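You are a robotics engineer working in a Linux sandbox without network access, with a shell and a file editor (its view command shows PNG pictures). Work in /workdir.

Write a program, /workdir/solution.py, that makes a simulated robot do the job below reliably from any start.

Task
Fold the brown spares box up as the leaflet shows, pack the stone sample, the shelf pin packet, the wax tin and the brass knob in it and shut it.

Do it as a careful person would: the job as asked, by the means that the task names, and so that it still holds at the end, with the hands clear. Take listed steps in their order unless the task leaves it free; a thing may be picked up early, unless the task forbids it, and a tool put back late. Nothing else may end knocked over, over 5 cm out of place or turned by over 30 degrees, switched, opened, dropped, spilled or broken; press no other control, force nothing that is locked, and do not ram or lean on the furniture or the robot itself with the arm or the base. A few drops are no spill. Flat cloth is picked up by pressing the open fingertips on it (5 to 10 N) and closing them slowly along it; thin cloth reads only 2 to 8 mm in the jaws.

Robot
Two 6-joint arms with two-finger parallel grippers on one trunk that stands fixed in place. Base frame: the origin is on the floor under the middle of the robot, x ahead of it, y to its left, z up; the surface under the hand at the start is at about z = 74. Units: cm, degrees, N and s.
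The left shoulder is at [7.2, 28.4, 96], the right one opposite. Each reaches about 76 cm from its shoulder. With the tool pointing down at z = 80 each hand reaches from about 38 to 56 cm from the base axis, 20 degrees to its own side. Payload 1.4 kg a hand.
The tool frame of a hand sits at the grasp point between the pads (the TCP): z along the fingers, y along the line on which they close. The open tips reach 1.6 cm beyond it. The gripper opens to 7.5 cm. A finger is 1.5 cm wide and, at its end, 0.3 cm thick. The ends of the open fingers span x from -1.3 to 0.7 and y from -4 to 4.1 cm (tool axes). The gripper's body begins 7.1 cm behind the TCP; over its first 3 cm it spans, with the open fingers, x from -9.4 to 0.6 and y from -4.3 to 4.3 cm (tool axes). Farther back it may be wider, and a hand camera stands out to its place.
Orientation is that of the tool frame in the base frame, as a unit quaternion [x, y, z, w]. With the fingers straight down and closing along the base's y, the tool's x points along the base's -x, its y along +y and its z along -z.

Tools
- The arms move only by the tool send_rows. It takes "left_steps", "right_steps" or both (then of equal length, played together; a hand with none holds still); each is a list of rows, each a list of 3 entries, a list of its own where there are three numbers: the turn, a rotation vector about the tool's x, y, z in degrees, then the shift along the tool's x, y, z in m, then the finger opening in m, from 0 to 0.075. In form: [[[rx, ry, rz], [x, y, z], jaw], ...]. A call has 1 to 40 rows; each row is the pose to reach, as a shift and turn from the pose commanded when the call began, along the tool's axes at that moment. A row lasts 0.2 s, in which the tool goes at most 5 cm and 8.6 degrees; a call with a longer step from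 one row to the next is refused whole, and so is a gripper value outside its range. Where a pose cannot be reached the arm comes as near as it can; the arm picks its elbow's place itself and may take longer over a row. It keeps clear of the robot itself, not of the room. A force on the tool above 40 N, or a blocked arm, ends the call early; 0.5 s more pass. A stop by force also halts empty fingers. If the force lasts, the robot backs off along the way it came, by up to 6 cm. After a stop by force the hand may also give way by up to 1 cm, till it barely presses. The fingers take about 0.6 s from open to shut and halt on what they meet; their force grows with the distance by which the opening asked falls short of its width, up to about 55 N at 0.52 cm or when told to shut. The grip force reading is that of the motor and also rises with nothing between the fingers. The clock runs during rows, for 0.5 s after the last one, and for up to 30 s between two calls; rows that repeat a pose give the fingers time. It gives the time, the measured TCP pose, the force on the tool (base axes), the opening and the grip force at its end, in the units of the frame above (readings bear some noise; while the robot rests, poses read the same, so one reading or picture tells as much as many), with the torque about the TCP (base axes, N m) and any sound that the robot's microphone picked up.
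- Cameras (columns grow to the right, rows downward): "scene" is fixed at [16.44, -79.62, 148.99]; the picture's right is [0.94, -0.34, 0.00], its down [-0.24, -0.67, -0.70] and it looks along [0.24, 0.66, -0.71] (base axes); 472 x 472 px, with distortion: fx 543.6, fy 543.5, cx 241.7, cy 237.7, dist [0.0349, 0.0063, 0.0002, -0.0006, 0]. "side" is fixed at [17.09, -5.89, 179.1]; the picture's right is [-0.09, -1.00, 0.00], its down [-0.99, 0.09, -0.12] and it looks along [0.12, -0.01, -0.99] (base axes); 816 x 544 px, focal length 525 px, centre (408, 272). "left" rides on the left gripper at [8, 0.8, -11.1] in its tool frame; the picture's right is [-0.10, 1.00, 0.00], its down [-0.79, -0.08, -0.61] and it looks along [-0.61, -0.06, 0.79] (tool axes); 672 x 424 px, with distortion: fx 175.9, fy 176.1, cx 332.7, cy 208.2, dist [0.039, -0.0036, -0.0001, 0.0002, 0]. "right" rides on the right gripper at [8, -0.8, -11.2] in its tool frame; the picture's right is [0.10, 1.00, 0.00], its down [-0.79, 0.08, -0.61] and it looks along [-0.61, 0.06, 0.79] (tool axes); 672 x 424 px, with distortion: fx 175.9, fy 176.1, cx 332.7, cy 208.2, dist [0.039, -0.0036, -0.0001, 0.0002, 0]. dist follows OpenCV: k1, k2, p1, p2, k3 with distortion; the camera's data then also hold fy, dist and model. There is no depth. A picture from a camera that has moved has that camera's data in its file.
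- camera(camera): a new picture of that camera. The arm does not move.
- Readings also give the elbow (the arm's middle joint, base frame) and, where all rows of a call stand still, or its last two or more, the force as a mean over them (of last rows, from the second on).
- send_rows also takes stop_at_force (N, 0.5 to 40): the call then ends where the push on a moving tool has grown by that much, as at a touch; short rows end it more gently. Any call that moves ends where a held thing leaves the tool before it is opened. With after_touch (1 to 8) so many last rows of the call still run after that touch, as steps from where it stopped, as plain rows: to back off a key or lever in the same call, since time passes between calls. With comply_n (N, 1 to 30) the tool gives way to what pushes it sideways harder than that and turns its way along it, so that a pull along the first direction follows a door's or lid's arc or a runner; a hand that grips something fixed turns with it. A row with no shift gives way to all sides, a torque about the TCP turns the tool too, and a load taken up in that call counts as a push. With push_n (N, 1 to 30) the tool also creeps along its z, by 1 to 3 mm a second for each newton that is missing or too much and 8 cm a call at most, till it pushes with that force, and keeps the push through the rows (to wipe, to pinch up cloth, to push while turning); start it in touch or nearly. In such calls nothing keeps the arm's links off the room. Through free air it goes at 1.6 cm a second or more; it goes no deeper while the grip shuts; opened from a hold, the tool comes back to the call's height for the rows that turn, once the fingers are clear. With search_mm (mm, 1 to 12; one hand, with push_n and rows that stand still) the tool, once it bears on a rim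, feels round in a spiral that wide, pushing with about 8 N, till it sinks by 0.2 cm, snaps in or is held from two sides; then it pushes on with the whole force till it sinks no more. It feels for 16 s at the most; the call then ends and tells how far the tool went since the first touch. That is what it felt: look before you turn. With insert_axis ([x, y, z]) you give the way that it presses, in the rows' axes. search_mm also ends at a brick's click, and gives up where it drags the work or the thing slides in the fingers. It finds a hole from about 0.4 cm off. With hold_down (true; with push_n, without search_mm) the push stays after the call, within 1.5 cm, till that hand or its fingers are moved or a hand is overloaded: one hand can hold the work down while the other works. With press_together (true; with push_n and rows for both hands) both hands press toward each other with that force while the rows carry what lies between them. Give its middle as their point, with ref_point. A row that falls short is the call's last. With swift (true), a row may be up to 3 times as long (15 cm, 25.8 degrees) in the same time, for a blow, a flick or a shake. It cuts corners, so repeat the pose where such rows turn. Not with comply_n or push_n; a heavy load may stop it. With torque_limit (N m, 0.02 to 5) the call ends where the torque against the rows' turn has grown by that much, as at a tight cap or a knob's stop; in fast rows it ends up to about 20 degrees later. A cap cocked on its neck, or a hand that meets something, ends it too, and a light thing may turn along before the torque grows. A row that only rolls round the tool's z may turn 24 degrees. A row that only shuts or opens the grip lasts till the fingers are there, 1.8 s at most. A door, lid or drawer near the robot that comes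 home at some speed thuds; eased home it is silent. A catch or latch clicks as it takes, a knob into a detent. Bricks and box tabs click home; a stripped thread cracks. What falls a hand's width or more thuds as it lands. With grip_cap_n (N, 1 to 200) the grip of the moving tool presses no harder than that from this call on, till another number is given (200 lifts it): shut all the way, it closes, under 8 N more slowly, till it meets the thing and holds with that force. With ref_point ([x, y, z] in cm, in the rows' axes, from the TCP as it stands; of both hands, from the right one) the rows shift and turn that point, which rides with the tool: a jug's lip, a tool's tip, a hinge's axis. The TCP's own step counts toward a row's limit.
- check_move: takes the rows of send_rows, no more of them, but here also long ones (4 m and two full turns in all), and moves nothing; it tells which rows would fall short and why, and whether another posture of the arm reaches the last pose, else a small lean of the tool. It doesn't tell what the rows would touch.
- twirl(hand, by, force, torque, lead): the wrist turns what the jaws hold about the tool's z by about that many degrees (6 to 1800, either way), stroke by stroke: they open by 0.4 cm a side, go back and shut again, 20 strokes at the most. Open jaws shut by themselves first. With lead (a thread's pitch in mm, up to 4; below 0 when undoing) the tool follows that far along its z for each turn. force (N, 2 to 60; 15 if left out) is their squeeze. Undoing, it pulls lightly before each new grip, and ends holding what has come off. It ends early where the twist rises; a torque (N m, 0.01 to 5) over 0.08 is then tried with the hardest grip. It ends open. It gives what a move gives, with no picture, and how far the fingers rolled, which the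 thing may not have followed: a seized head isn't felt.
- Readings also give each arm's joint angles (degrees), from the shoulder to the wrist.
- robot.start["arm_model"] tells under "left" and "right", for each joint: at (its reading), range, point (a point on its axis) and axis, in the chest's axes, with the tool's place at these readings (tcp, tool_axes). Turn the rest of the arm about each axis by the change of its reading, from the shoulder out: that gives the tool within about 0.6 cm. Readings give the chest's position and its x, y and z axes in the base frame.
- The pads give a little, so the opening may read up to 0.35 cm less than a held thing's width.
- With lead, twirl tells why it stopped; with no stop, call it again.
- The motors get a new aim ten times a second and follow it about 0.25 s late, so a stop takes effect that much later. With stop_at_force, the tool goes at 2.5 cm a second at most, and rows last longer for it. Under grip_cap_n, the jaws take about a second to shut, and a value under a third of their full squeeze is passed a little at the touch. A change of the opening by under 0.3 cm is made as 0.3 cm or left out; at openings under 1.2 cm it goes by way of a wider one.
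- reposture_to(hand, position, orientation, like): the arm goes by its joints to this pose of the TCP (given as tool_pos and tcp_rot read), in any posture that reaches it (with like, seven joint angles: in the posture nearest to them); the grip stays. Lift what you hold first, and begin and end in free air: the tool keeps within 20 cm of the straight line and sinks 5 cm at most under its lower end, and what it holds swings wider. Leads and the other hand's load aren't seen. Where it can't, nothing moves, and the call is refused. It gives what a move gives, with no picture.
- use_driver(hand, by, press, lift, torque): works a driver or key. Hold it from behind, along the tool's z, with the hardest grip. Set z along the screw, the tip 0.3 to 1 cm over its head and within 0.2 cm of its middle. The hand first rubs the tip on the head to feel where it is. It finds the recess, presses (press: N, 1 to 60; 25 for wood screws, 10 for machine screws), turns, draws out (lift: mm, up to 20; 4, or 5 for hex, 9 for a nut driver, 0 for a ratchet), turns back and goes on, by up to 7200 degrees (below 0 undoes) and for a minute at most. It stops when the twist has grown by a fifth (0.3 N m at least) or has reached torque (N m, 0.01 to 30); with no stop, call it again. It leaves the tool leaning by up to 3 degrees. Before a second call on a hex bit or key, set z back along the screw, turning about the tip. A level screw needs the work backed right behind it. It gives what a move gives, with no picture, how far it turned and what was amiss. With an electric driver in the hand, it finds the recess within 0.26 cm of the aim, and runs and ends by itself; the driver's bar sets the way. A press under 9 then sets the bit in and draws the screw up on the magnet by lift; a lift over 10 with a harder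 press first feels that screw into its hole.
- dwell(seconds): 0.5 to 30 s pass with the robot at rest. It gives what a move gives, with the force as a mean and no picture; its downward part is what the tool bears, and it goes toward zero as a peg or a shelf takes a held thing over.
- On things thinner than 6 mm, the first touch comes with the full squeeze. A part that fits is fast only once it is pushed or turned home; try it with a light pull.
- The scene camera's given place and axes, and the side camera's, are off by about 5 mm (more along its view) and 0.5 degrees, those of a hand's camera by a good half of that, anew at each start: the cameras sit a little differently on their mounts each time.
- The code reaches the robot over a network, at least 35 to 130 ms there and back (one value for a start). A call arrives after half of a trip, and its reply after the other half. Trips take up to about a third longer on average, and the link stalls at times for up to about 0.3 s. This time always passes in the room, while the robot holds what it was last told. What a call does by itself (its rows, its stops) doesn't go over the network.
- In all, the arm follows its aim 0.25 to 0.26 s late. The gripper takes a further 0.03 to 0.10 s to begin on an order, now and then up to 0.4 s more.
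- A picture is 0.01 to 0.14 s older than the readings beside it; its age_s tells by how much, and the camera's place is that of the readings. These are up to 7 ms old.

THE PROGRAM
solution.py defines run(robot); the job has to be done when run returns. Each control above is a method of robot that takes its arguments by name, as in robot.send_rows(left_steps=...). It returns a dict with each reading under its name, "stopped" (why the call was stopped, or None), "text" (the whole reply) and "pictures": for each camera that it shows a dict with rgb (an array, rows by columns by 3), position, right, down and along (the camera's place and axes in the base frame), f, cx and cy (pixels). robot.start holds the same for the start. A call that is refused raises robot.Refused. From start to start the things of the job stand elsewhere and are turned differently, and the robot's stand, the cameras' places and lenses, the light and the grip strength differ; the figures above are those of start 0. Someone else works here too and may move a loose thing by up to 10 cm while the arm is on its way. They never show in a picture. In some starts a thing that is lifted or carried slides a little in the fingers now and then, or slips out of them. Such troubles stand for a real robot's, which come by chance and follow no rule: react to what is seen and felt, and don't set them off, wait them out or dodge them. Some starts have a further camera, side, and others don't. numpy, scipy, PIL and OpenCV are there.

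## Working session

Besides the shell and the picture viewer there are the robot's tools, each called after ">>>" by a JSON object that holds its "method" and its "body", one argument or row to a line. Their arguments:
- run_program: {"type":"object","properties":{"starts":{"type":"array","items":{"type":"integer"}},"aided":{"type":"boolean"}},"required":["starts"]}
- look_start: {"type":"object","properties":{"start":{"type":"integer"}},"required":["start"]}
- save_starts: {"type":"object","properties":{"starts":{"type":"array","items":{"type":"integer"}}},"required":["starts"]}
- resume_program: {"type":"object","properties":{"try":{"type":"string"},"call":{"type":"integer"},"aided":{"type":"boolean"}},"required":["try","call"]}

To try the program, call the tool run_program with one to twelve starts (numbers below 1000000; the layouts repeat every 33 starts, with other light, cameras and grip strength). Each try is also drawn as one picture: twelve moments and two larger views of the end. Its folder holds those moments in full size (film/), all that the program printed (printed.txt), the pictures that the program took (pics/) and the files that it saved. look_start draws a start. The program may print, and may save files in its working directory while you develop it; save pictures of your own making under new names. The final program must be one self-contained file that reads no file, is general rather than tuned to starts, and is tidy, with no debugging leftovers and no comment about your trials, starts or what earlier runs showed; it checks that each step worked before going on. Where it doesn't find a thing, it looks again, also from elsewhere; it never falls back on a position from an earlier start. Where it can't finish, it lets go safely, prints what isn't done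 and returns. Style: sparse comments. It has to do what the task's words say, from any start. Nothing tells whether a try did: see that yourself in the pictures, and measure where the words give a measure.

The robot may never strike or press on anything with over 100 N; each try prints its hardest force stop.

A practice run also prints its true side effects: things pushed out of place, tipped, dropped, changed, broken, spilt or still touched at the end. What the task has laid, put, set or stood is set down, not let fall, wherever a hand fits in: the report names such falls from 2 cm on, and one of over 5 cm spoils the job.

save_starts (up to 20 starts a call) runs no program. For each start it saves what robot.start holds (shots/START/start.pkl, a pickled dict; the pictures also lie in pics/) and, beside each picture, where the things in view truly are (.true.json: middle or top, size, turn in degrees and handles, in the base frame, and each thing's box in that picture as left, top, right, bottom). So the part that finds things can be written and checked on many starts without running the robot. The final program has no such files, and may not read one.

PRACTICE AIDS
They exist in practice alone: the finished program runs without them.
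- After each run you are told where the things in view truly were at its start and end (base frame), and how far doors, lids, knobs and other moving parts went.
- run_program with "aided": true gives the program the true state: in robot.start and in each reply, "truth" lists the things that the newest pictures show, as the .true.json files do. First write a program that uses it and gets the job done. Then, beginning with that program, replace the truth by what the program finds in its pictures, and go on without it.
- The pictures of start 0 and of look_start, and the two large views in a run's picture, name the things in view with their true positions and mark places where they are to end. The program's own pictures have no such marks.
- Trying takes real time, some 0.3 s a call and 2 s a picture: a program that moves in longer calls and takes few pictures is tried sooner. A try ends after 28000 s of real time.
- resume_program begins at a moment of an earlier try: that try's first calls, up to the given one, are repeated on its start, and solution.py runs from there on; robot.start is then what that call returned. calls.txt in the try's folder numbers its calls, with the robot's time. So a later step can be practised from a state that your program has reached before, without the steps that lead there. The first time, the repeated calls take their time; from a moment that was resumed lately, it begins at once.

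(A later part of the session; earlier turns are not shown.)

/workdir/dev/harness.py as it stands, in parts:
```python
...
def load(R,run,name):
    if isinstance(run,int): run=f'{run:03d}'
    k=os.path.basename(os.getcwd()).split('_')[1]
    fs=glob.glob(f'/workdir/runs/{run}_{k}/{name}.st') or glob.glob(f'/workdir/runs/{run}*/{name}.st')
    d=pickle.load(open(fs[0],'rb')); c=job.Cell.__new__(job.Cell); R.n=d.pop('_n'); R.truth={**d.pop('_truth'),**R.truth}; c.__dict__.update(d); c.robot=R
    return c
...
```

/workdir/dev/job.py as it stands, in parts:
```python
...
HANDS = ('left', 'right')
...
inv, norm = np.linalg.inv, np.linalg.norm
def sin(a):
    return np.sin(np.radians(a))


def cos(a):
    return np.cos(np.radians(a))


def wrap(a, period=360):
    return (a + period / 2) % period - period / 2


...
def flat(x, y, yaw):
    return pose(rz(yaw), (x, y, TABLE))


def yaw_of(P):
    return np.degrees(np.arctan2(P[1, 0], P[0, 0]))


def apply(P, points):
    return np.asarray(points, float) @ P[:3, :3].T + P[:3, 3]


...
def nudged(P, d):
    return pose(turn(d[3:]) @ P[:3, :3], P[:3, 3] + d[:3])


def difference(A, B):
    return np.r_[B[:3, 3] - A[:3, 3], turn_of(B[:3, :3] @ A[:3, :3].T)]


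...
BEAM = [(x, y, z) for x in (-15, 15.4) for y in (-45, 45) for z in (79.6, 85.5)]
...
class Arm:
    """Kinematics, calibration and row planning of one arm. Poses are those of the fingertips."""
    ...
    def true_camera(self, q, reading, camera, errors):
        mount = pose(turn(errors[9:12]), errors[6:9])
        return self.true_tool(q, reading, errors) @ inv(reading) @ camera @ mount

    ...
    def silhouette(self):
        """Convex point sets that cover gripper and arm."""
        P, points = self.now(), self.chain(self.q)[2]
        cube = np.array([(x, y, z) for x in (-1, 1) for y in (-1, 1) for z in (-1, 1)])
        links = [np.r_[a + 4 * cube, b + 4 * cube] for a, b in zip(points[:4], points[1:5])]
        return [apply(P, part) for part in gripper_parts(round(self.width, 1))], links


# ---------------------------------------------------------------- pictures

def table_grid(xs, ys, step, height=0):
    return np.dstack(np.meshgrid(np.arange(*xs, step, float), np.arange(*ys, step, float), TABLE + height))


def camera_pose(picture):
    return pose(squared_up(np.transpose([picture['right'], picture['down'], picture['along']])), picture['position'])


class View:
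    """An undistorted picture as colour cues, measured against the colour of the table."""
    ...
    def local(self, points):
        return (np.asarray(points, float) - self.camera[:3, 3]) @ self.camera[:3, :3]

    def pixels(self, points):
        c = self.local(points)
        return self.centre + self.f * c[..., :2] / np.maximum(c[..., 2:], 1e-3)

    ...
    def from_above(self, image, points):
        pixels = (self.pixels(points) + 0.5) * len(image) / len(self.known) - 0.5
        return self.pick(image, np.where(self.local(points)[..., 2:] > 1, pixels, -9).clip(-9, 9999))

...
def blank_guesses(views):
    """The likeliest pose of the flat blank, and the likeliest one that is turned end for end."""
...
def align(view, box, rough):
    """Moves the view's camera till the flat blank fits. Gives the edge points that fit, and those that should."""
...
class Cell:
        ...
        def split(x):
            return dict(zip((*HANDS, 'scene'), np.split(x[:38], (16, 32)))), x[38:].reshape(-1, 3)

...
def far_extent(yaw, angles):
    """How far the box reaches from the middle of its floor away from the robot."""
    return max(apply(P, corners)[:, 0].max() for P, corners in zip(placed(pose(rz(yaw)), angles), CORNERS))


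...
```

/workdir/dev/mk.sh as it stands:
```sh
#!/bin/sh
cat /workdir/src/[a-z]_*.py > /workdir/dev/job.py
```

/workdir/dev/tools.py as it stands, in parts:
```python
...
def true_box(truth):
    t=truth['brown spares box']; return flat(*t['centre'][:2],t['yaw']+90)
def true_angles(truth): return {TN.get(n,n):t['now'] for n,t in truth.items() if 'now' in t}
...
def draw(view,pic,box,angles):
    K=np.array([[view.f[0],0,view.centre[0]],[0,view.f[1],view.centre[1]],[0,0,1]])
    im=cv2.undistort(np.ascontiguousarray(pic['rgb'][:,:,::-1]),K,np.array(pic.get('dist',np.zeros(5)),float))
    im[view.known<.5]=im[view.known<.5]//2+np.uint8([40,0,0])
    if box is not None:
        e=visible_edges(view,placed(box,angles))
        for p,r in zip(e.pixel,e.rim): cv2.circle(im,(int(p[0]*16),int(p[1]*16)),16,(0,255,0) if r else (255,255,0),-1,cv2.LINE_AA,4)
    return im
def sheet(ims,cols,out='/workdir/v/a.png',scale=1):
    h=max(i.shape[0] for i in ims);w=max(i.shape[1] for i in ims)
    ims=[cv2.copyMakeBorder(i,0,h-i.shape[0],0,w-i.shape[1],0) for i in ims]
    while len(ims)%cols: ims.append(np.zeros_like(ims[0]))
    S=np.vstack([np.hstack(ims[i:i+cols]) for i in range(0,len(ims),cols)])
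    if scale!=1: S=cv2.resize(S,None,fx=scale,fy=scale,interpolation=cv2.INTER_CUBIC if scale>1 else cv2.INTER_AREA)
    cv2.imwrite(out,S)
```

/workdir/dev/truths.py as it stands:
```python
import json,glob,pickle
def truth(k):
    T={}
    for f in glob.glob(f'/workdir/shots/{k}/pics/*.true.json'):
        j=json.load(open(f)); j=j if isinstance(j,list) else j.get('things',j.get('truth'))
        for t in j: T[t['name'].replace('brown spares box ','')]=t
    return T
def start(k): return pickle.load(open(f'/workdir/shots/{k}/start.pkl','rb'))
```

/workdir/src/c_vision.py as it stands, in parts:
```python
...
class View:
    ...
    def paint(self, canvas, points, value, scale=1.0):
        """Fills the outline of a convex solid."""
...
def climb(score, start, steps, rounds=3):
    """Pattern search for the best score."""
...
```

```bash
cd /workdir && cat >> dev/tools.py <<'E'
def shots(run,pat=None):
    out=[]
    for f in sorted(glob.glob(f'/workdir/runs/{run}*/p[0-9]*.pkl')):
        d=pickle.load(open(f,'rb')); d['file']=f; d['n']=int(f.split('/p')[-1][:-4])
        if pat is None or (d['n'] in pat if not isinstance(pat,str) else d['where'].startswith(pat)): out.append(d)
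    return out
def view_of(d,arms=None,scene=None):
    hid=[BEAM]; A=d['arms']
    if arms:
        for h in HANDS: A[h].errors=arms[h].errors
    for h,a in A.items():
        g,l=a.silhouette(); hid+=g if h==d['cam'] else g+l
    s=d['shot']; cam=d['camera']
    if arms: cam=nudged(s.nominal,scene) if d['cam']=='scene' else A[d['cam']].true_camera(s.q,s.reading,s.nominal,A[d['cam']].errors)
    return View(d['p'],cam,hid,d['white'])
def state(run,name): return pickle.load(open(glob.glob(f'/workdir/runs/{run}*/{name}.st')[0],'rb'))
def show(run,ns,cols=3,scale=.7,model='true'):
    ims=[]
    for d in shots(run,ns):
        v=view_of(d); T=d['truth']
        im=draw(v,d['p'],*((None,0) if not model else (true_box(T),true_angles(T)) if model=='true' else (d['box'],d['angles'])))
        cv2.putText(im,f"{d['file'].split('/')[-2][9:]} {d['n']} {d['where']}",(3,16),0,.55,(0,255,255),1); ims.append(im[:424])
    sheet(ims,cols,scale=scale)
E
cd dev && cat > t15.py <<'E'
from tools import *
st=state('041','survey'); ims=[]
for d in shots('041',[5,6,8,9,11,12,14,15,16]):
    v=view_of(d,st['arms'],st['scene_errors']); ims.append(draw(v,d['p'],st['box'],{})[:424])
sheet(ims,3,scale=.7)
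for h in HANDS: print(st['arms'][h].errors)
print(st['scene_errors'],len(st['sightings']))
E
python t15.py
```

```text
[-0.96  0.18  0.31  2.82 -1.13 -0.4   0.2   0.07 -0.11 -0.09  0.04 -0.04  0.25  0.09 -0.43  0.24]
[ 0.1  -0.89  0.2  -0.01 -0.74 -1.06  0.1  -0.19 -0.5  -0.    0.14  0.07 -0.11  0.01 -0.54  0.03]
[-0.32 -0.23  0.38  0.46 -0.3   0.52] 10
```

View /workdir/v/a.png

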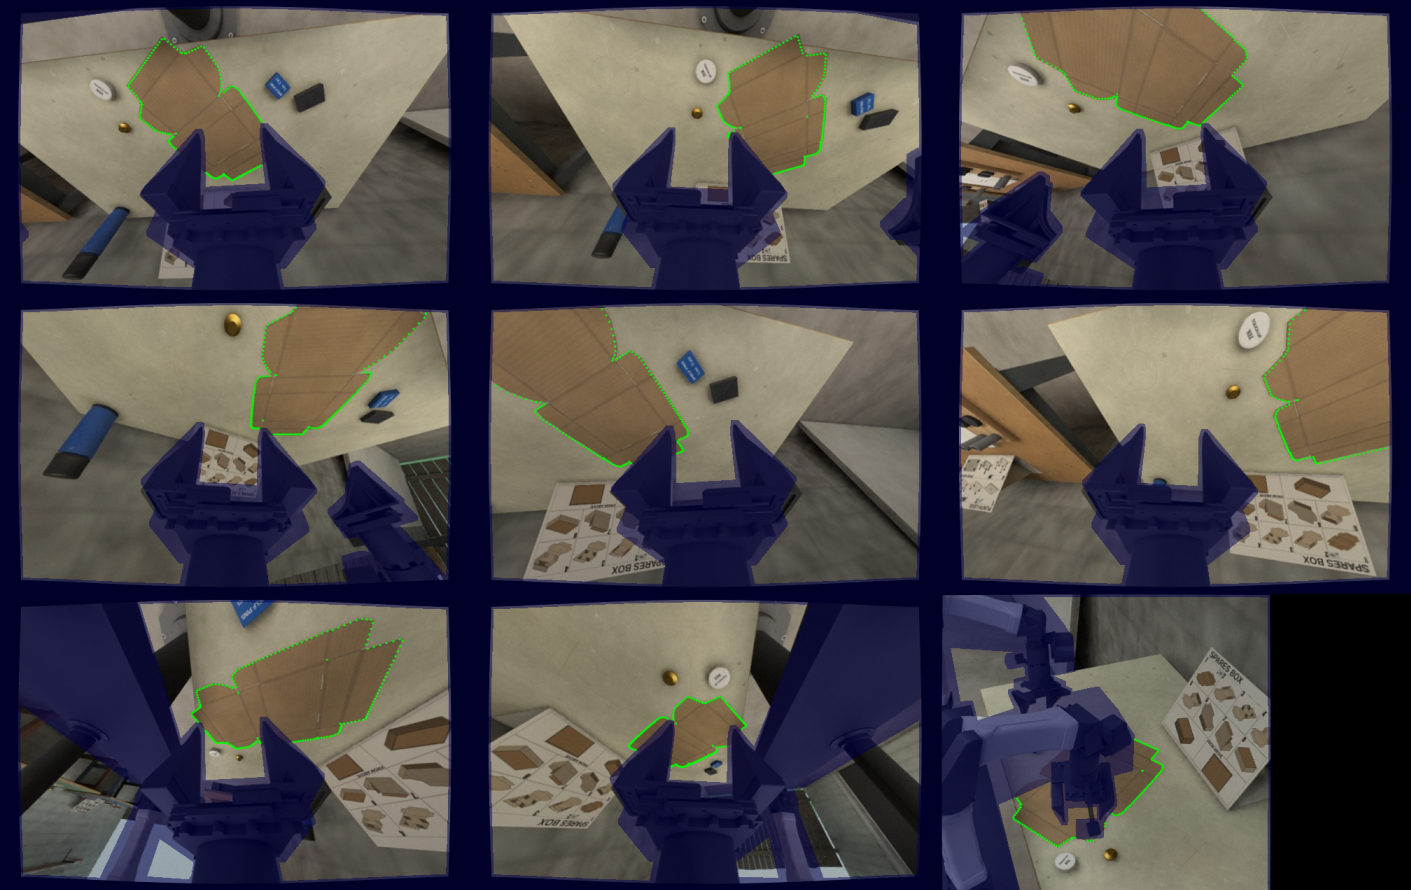

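```bash
cd /workdir/dev && cat > t16.py <<'E'
from tools import *
from truths import *
out={}; ims=[]; t0=time.time(); bad=[]
for k in range(33):
    s=start(k); T=truth(k); B=true_box(T); arms={h:Arm(h,s) for h in HANDS}; V={}
    for cam in ('scene','left','right'):
        hid=[BEAM]
        for h,a in arms.items():
            g,l=a.silhouette(); hid+=g if h==cam else g+l
        V[cam]=View(s['pictures'][cam],camera_pose(s['pictures'][cam]),hid)
    G=blank_guesses(list(V.values())); D=[(round(norm(difference(g,B)[:2]),1),round(difference(g,B)[5])) for g in G]
    if D[0][0]>3 or abs(D[0][1])>7: bad.append((k,D))
    out[k]={}
    for cam,v in V.items():
        g,d=align(v,B,True); g,d=align(v,B,False); out[k][cam]=(v.camera,g,d)
    p=s['pictures']['side']; v=View(p,camera_pose(p)); grid=table_grid((10,95),(-65,65),.5).transpose(1,0,2)[::-1,::-1]
    im=v.from_above(np.ascontiguousarray(p['rgb'][:,:,::-1]),grid).copy(); cv2.putText(im,str(k),(2,12),0,.45,(0,255,255),1)
    for x in (40,60,80): im[int((95-x)*2),::4]=(0,0,255)
    for y in (-40,-20,0,20,40): im[::4,int((65-y)*2)]=(0,0,255)
    ims.append(im)
pickle.dump(out,open('cams.pkl','wb')); print(time.time()-t0,bad)
print([(k,c,round(g),round(d)) for k in out for c,(P,g,d) in out[k].items() if g<.7*d or g<25])
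sheet(ims,6,scale=1)
E
python t16.py
```

```text
16.1414532661438 []
[]
```

View /workdir/v/a.png

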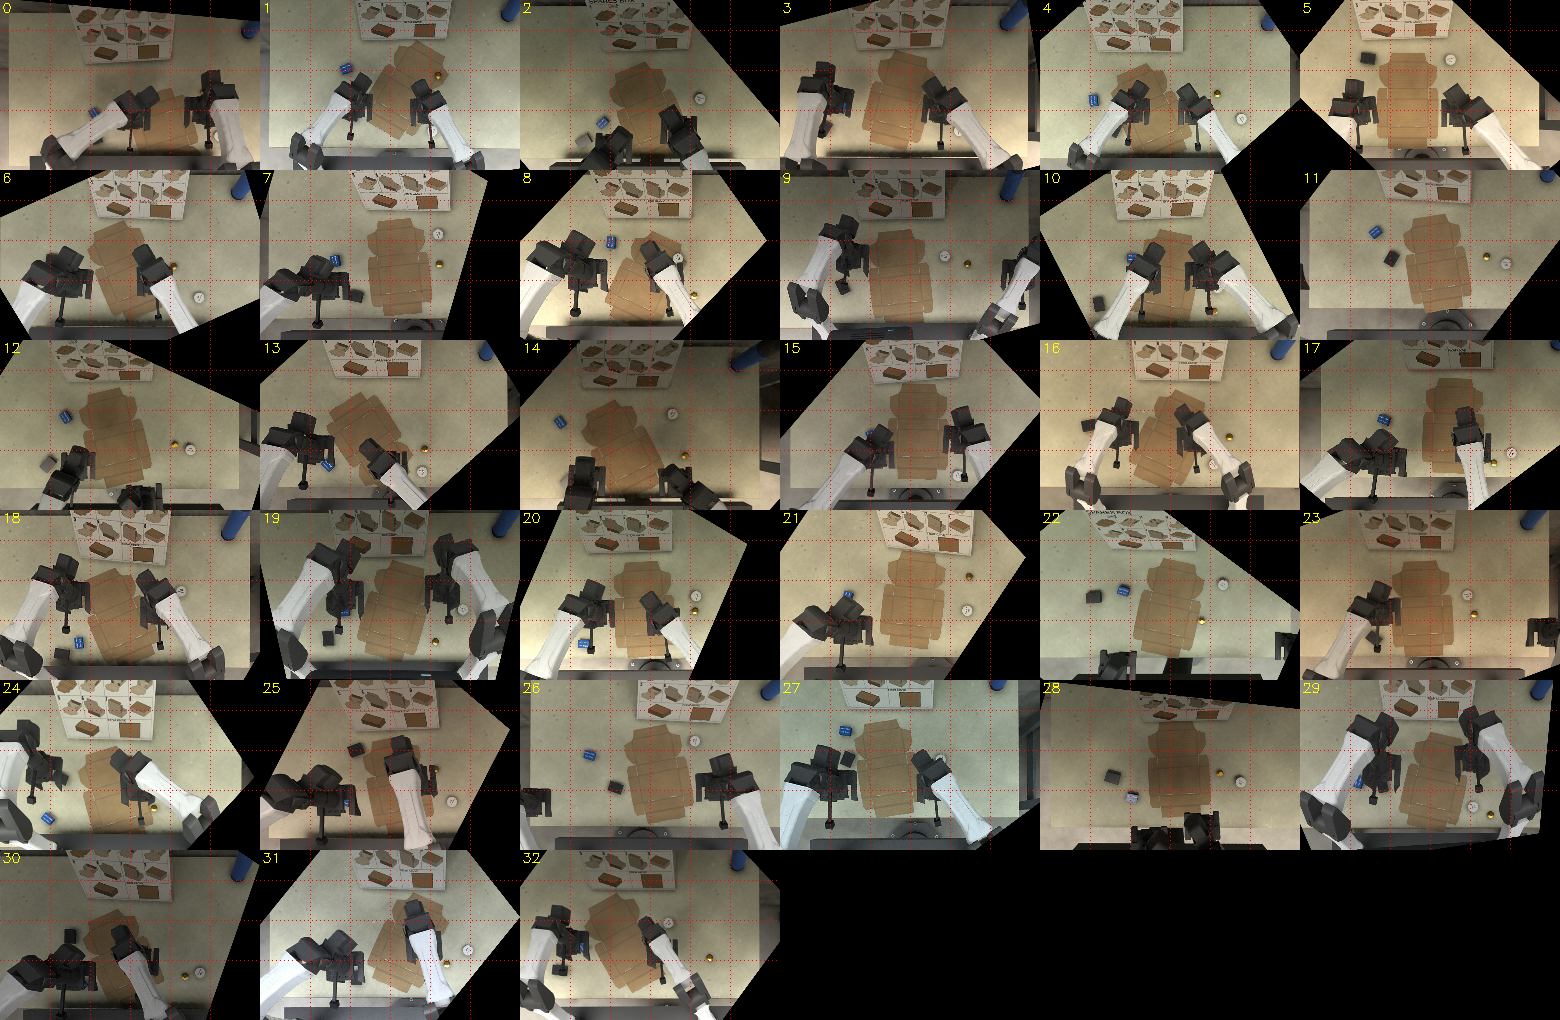

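```bash
cd /workdir && cat > src/c_z_tmp.txt <<'E'
E
rm src/c_z_tmp.txt; cat >> src/c_vision.py <<'E'


# ---------------------------------------------------------------- finding the things and the leaflet

# size: the width in the jaws, the length and the height; grip in N; slot: place and turn in the box
Thing = namedtuple('Thing', 'size round grip slot')
THINGS = {
    'stone sample': Thing((5, 7, 1.8), False, 25, (2.3, 4.4, 90)),
    'shelf pin packet': Thing((4, 5.4, 1.8), False, 8, (-2.9, 3.8, 90)),
    'wax tin': Thing((5, 5, 1.9), True, 15, (2.3, -4.8, 90)),
    'brass knob': Thing((3.4, 3.4, 2), True, 15, (-2.9, -3.8, 0)),
}


def ramp(x, zero, one):
    return np.clip((x - zero) / (one - zero), 0, 1)


def likeness(view, name):
    """How much each pixel looks like the thing (0 to 1); with no name, like the table or the card."""
    red, yellow, light = cv2.split(view.cues)
    if name == 'stone sample':
        return ramp(light, -0.5, -0.75) * ramp(abs(red + 0.02), 0.2, 0.1) * ramp(yellow, 0.06, -0.02)
    if name == 'shelf pin packet':
        return ramp(red + yellow, -0.25, -0.55)
    if name == 'wax tin':
        return ramp(yellow, -0.02, -0.08) * ramp(red, -0.2, -0.1) * ramp(light, -0.85, -0.55)
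    if name == 'brass knob':
        return ramp(yellow - 0.5 * red, 0.2, 0.38)
    return ramp(yellow, -0.09, -0.03) * ramp(light, -1.2, -0.8) * ramp(yellow - 0.5 * red, 0.38, 0.2)


def solid(name):
    """Corners of the thing, with its width along y."""
    (width, length, height), is_round = THINGS[name][:2]
    if not is_round:
        return np.array([(x * length / 2, y * width / 2, z) for x in (-1, 1) for y in (-1, 1) for z in (0, height)])
    rings = ((1.3, 0.1), (1.7, 0.5), (1.5, 1), (0.5, 2)) if name == 'brass knob' else ((2.5, 0), (2.5, height))
    return np.array([(r * cos(a), r * sin(a), z) for r, z in rings for a in range(0, 360, 20)])


def disc(radius, size):
    return (np.hypot(*np.mgrid[-size:size + 1, -size:size + 1]) <= radius).astype(np.float32)


def find_thing(views, name, xs=(16, 76), ys=(-56, 56)):
    """The thing's pose on the table and the share of its outline's area that looks like it, or None."""
    width, length, height = THINGS[name].size
    grid = table_grid((xs[0] - 8, xs[1] + 8), (ys[0] - 8, ys[1] + 8), 0.5, 0.6 * height)
    maps = [likeness(view, name) * view.known for view in views]
    sums = np.zeros((*grid.shape[:2], 3), np.float32)
    for view, like in zip(views, maps):
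        weight = np.minimum(1, 40 / norm(grid - view.camera[:3, 3], axis=2, keepdims=True)) ** 2
        sums += weight * view.from_above(np.dstack([like, likeness(view, None) * view.known, view.known]), grid)
    outer = length if THINGS[name].round else np.hypot(width, length)
    inside, around = (cv2.filter2D(sums, -1, k / k.sum()) for k in
                      (disc(width - 0.6, 16), disc(outer + 5, 16) - disc(outer + 2, 16)))
    score = inside[..., 0] / (inside[..., 2] + 0.04) * ramp(around[..., 1] / (around[..., 2] + 0.02), 0.25, 0.7)
    score = score[16:-16, 16:-16]
    if score.max() < 0.3:
        return None
    spot = grid[16:-16, 16:-16].reshape(-1, 3)[score.argmax()]
    corners, votes = solid(name), [2 * like - view.known for view, like in zip(views, maps)]

    def cover(x, images):
        total = 0
        for view, image in zip(views, images):
            canvas = np.zeros(image.shape, np.uint8)
            view.paint(canvas, apply(flat(*x), corners), 1)
            total += cv2.mean(image, canvas)[0] * cv2.countNonZero(canvas)
        return total
    turns = [0] if THINGS[name].round else range(0, 180, 15)
    x = max(((*spot[:2], yaw) for yaw in turns), key=lambda x: cover(x, votes))
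    x = climb(lambda x: cover(x, votes), x, (0.5, 0.5, 8), 4)[0]
    share = cover(x, maps) / max(cover(x, [view.known for view in views]), 60)
    return (flat(*x), share, score.max()) if share > 0.45 else None


def leaflet_foot(views, beyond):
    """The x at which the free table ends ahead of the robot."""
    grid = table_grid((beyond - 1, 90), (-14, 14), 0.25)
    known = sum(view.from_above(view.known, grid) for view in views).sum(0)
    other = sum(view.from_above(view.known * ramp(view.cues[..., 1], -0.01, -0.06), grid) for view in views).sum(0)
    share = other / (known + 20)
    return grid[0, :, 0], share
E
dev/mk.sh; cd dev; cat > t17.py <<'E'
from tools import *
from truths import *
C=pickle.load(open('cams.pkl','rb'))
def sviews(k):
    s=start(k); arms={h:Arm(h,s) for h in HANDS}; V=[]
    for cam in ('scene','left','right'):
        hid=[BEAM]; N=camera_pose(s['pictures'][cam])
        for h,a in arms.items():
            g,l=a.silhouette()
            if h==cam: g=[apply(C[k][cam][0]@inv(N),p) for p in g]
            hid+=g if h==cam else g+l
        V.append(View(s['pictures'][cam],C[k][cam][0],hid))
    return V
if __name__=='__main__':
    t0=time.time(); R={n:[] for n in THINGS}
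    for k in range(33):
        V=sviews(k); T=truth(k)
        for n in THINGS:
            r=find_thing(V,n); t=T[n]
            if r is None: print(k,n,'none',t['centre']); continue
            e=r[0][:2,3]-t['centre'][:2]; a=0 if THINGS[n].round else wrap(yaw_of(r[0])-t['yaw']-(90 if 'stone' in n else 0),180)
            if norm(e)>.8 or abs(a)>10 or r[1]<.6 or r[2]<.45: print(k,n,r[0][:2,3],e,round(a),np.round(r[1:],2))
            if norm(e)<2: R[n].append([*e,a,*r[1:]])
    for n in R: print(n,np.mean(R[n],0),np.std(R[n],0))
    print(time.time()-t0)
E
python t17.py
```

```text
14 wax tin [ 58.62 -12.  ] [ 0.62 -1.  ] 0 [0.72 0.94]
18 wax tin [ 53.88 -26.5 ] [ 0.38 -1.1 ] 0 [0.67 0.92]
20 wax tin [18.5  12.19] [-33.5   35.49] 0 [0.96 0.93]
stone sample [ 0.1   0.09 -0.06  0.83  0.96] [0.18 0.13 1.81 0.06 0.02]
shelf pin packet [0.08 0.11 0.12 0.88 0.96] [0.16 0.13 2.53 0.03 0.03]
wax tin [ 0.19 -0.25  0.    0.78  0.95] [0.21 0.25 0.   0.05 0.02]
brass knob [ 0.05 -0.03  0.    0.83  0.93] [0.18 0.11 0.   0.07 0.05]
8.612015962600708
```

```bash
cd /workdir/dev; cat > t18.py <<'E'
from t17 import *
ims=[]
for k,n,i in [(k,'wax tin',2) for k in (14,18,20,19,21,28,31,3)]+[(k,'brass knob',2) for k in (1,2,19,24)]:
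    V=sviews(k); v=V[i]; t=truth(k)[n]; c=v.pixels(np.array(t['centre'])); r=int(4.5*176/v.local(np.array(t['centre']))[2])
    im=draw(v,start(k)['pictures']['right'],None,0); L=(np.dstack([likeness(v,n),likeness(v,None),likeness(v,n)])*255).astype(np.uint8)
    out=[]
    for I in (im,L):
        M=np.float32([[55/r,0,55-c[0]*55/r],[0,55/r,55-c[1]*55/r]]); o=cv2.warpAffine(I,M,(110,110),flags=cv2.INTER_CUBIC)
        if I is L: cv2.polylines(o,[cv2.convexHull(np.int32(v.pixels(apply(flat(*t['centre'][:2],0),solid(n)))*55/r+M[:,2]))],True,(0,0,255))
        out.append(o)
    o=np.vstack(out); cv2.putText(o,str(k),(2,12),0,.45,(0,255,255),1); ims.append(o)
sheet(ims,12,scale=1.15)
E
python t18.py
```

```text
(no output)
```

View /workdir/v/a.png

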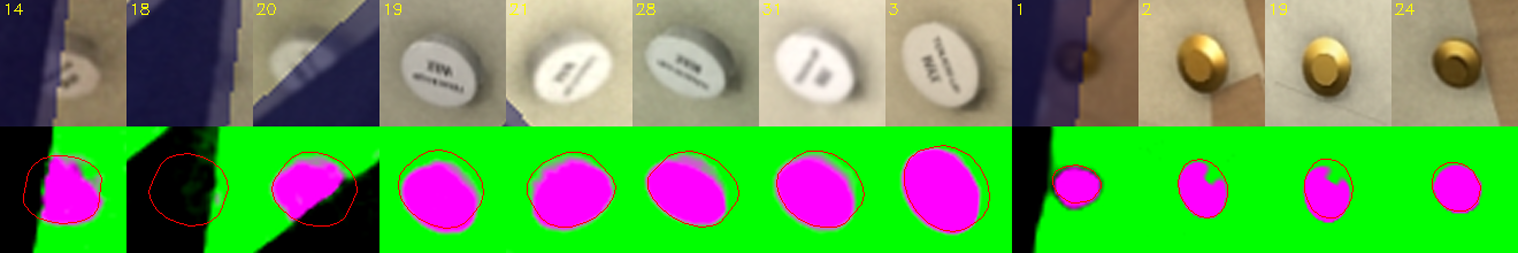

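```bash
cd /workdir && sed -i "s/else ((2.5, 0), (2.5, height))/else ((2.45, 1.1), (2.45, 1.9))/; s/around\[..., 2\] + 0.02), 0.25, 0.7)/around[..., 2] + 0.02), 0.3, 0.9)/; s/def find_thing(views, name, xs=(16, 76)/def find_thing(views, name, xs=(19, 76)/" src/c_vision.py && dev/mk.sh && cd dev && python t17.py; cat > t19.py <<'E'
from t17 import *
ims=[]
for k in range(33):
    V=sviews(k); B=true_box(truth(k)); far=B[0,3]+far_extent(yaw_of(B),{})
    x,s=leaflet_foot(V,50); i=np.argmax(s>.3); print(k,f'far {far:.0f} foot {x[i]:.1f}',end='; ')
    grid=table_grid((56,88),(-30,30),.25).transpose(1,0,2)[::-1,::-1]
    S=sum(v.from_above(np.dstack([v.cues*v.known[...,None],v.known]),grid) for v in V); c=S[...,:3]/(S[...,3:]+1e-3)
    im=np.clip(128+np.dstack([c[...,1]*600,c[...,2]*200,c[...,0]*600]),0,255).astype(np.uint8); im[int((88-x[i])*4)%128,::3]=(0,0,255); cv2.putText(im,str(k),(2,12),0,.45,(0,255,255),1); ims.append(im)
sheet(ims,6)
E
python t19.py
```

```text
stone sample [ 0.1   0.09 -0.06  0.83  0.96] [0.18 0.13 1.81 0.06 0.03]
shelf pin packet [0.09 0.12 0.21 0.88 0.95] [0.16 0.12 2.86 0.03 0.05]
wax tin [ 0.   -0.1   0.    0.91  0.95] [0.18 0.16 0.   0.03 0.02]
brass knob [ 0.05 -0.03  0.    0.83  0.93] [0.18 0.11 0.   0.07 0.05]
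8.574296951293945
0 far 50 foot 63.5; 1 far 75 foot 75.5; 2 far 64 foot 70.0; 3 far 70 foot 70.5; 4 far 64 foot 69.5; 5 far 68 foot 75.2; 6 far 69 foot 70.2; 7 far 71 foot 75.5; 8 far 64 foot 70.8; 9 far 66 foot 70.8; 10 far 64 foot 70.2; 11 far 74 foot 80.5; 12 far 72 foot 75.2; 13 far 69 foot 76.0; 14 far 65 foot 71.5; 15 far 73 foot 74.5; 16 far 70 foot 74.8; 17 far 76 foot 80.2; 18 far 66 foot 69.8; 19 far 69 foot 71.0; 20 far 70 foot 75.5; 21 far 74 foot 75.2; 22 far 71 foot 75.2; 23 far 69 foot 74.8; 24 far 62 foot 65.0; 25 far 68 foot 70.8; 26 far 72 foot 74.8; 27 far 75 foot 81.0; 28 far 75 foot 74.8; 29 far 69 foot 75.0; 30 far 66 foot 70.5; 31 far 74 foot 75.5; 32 far 74 foot 58.2; 
```

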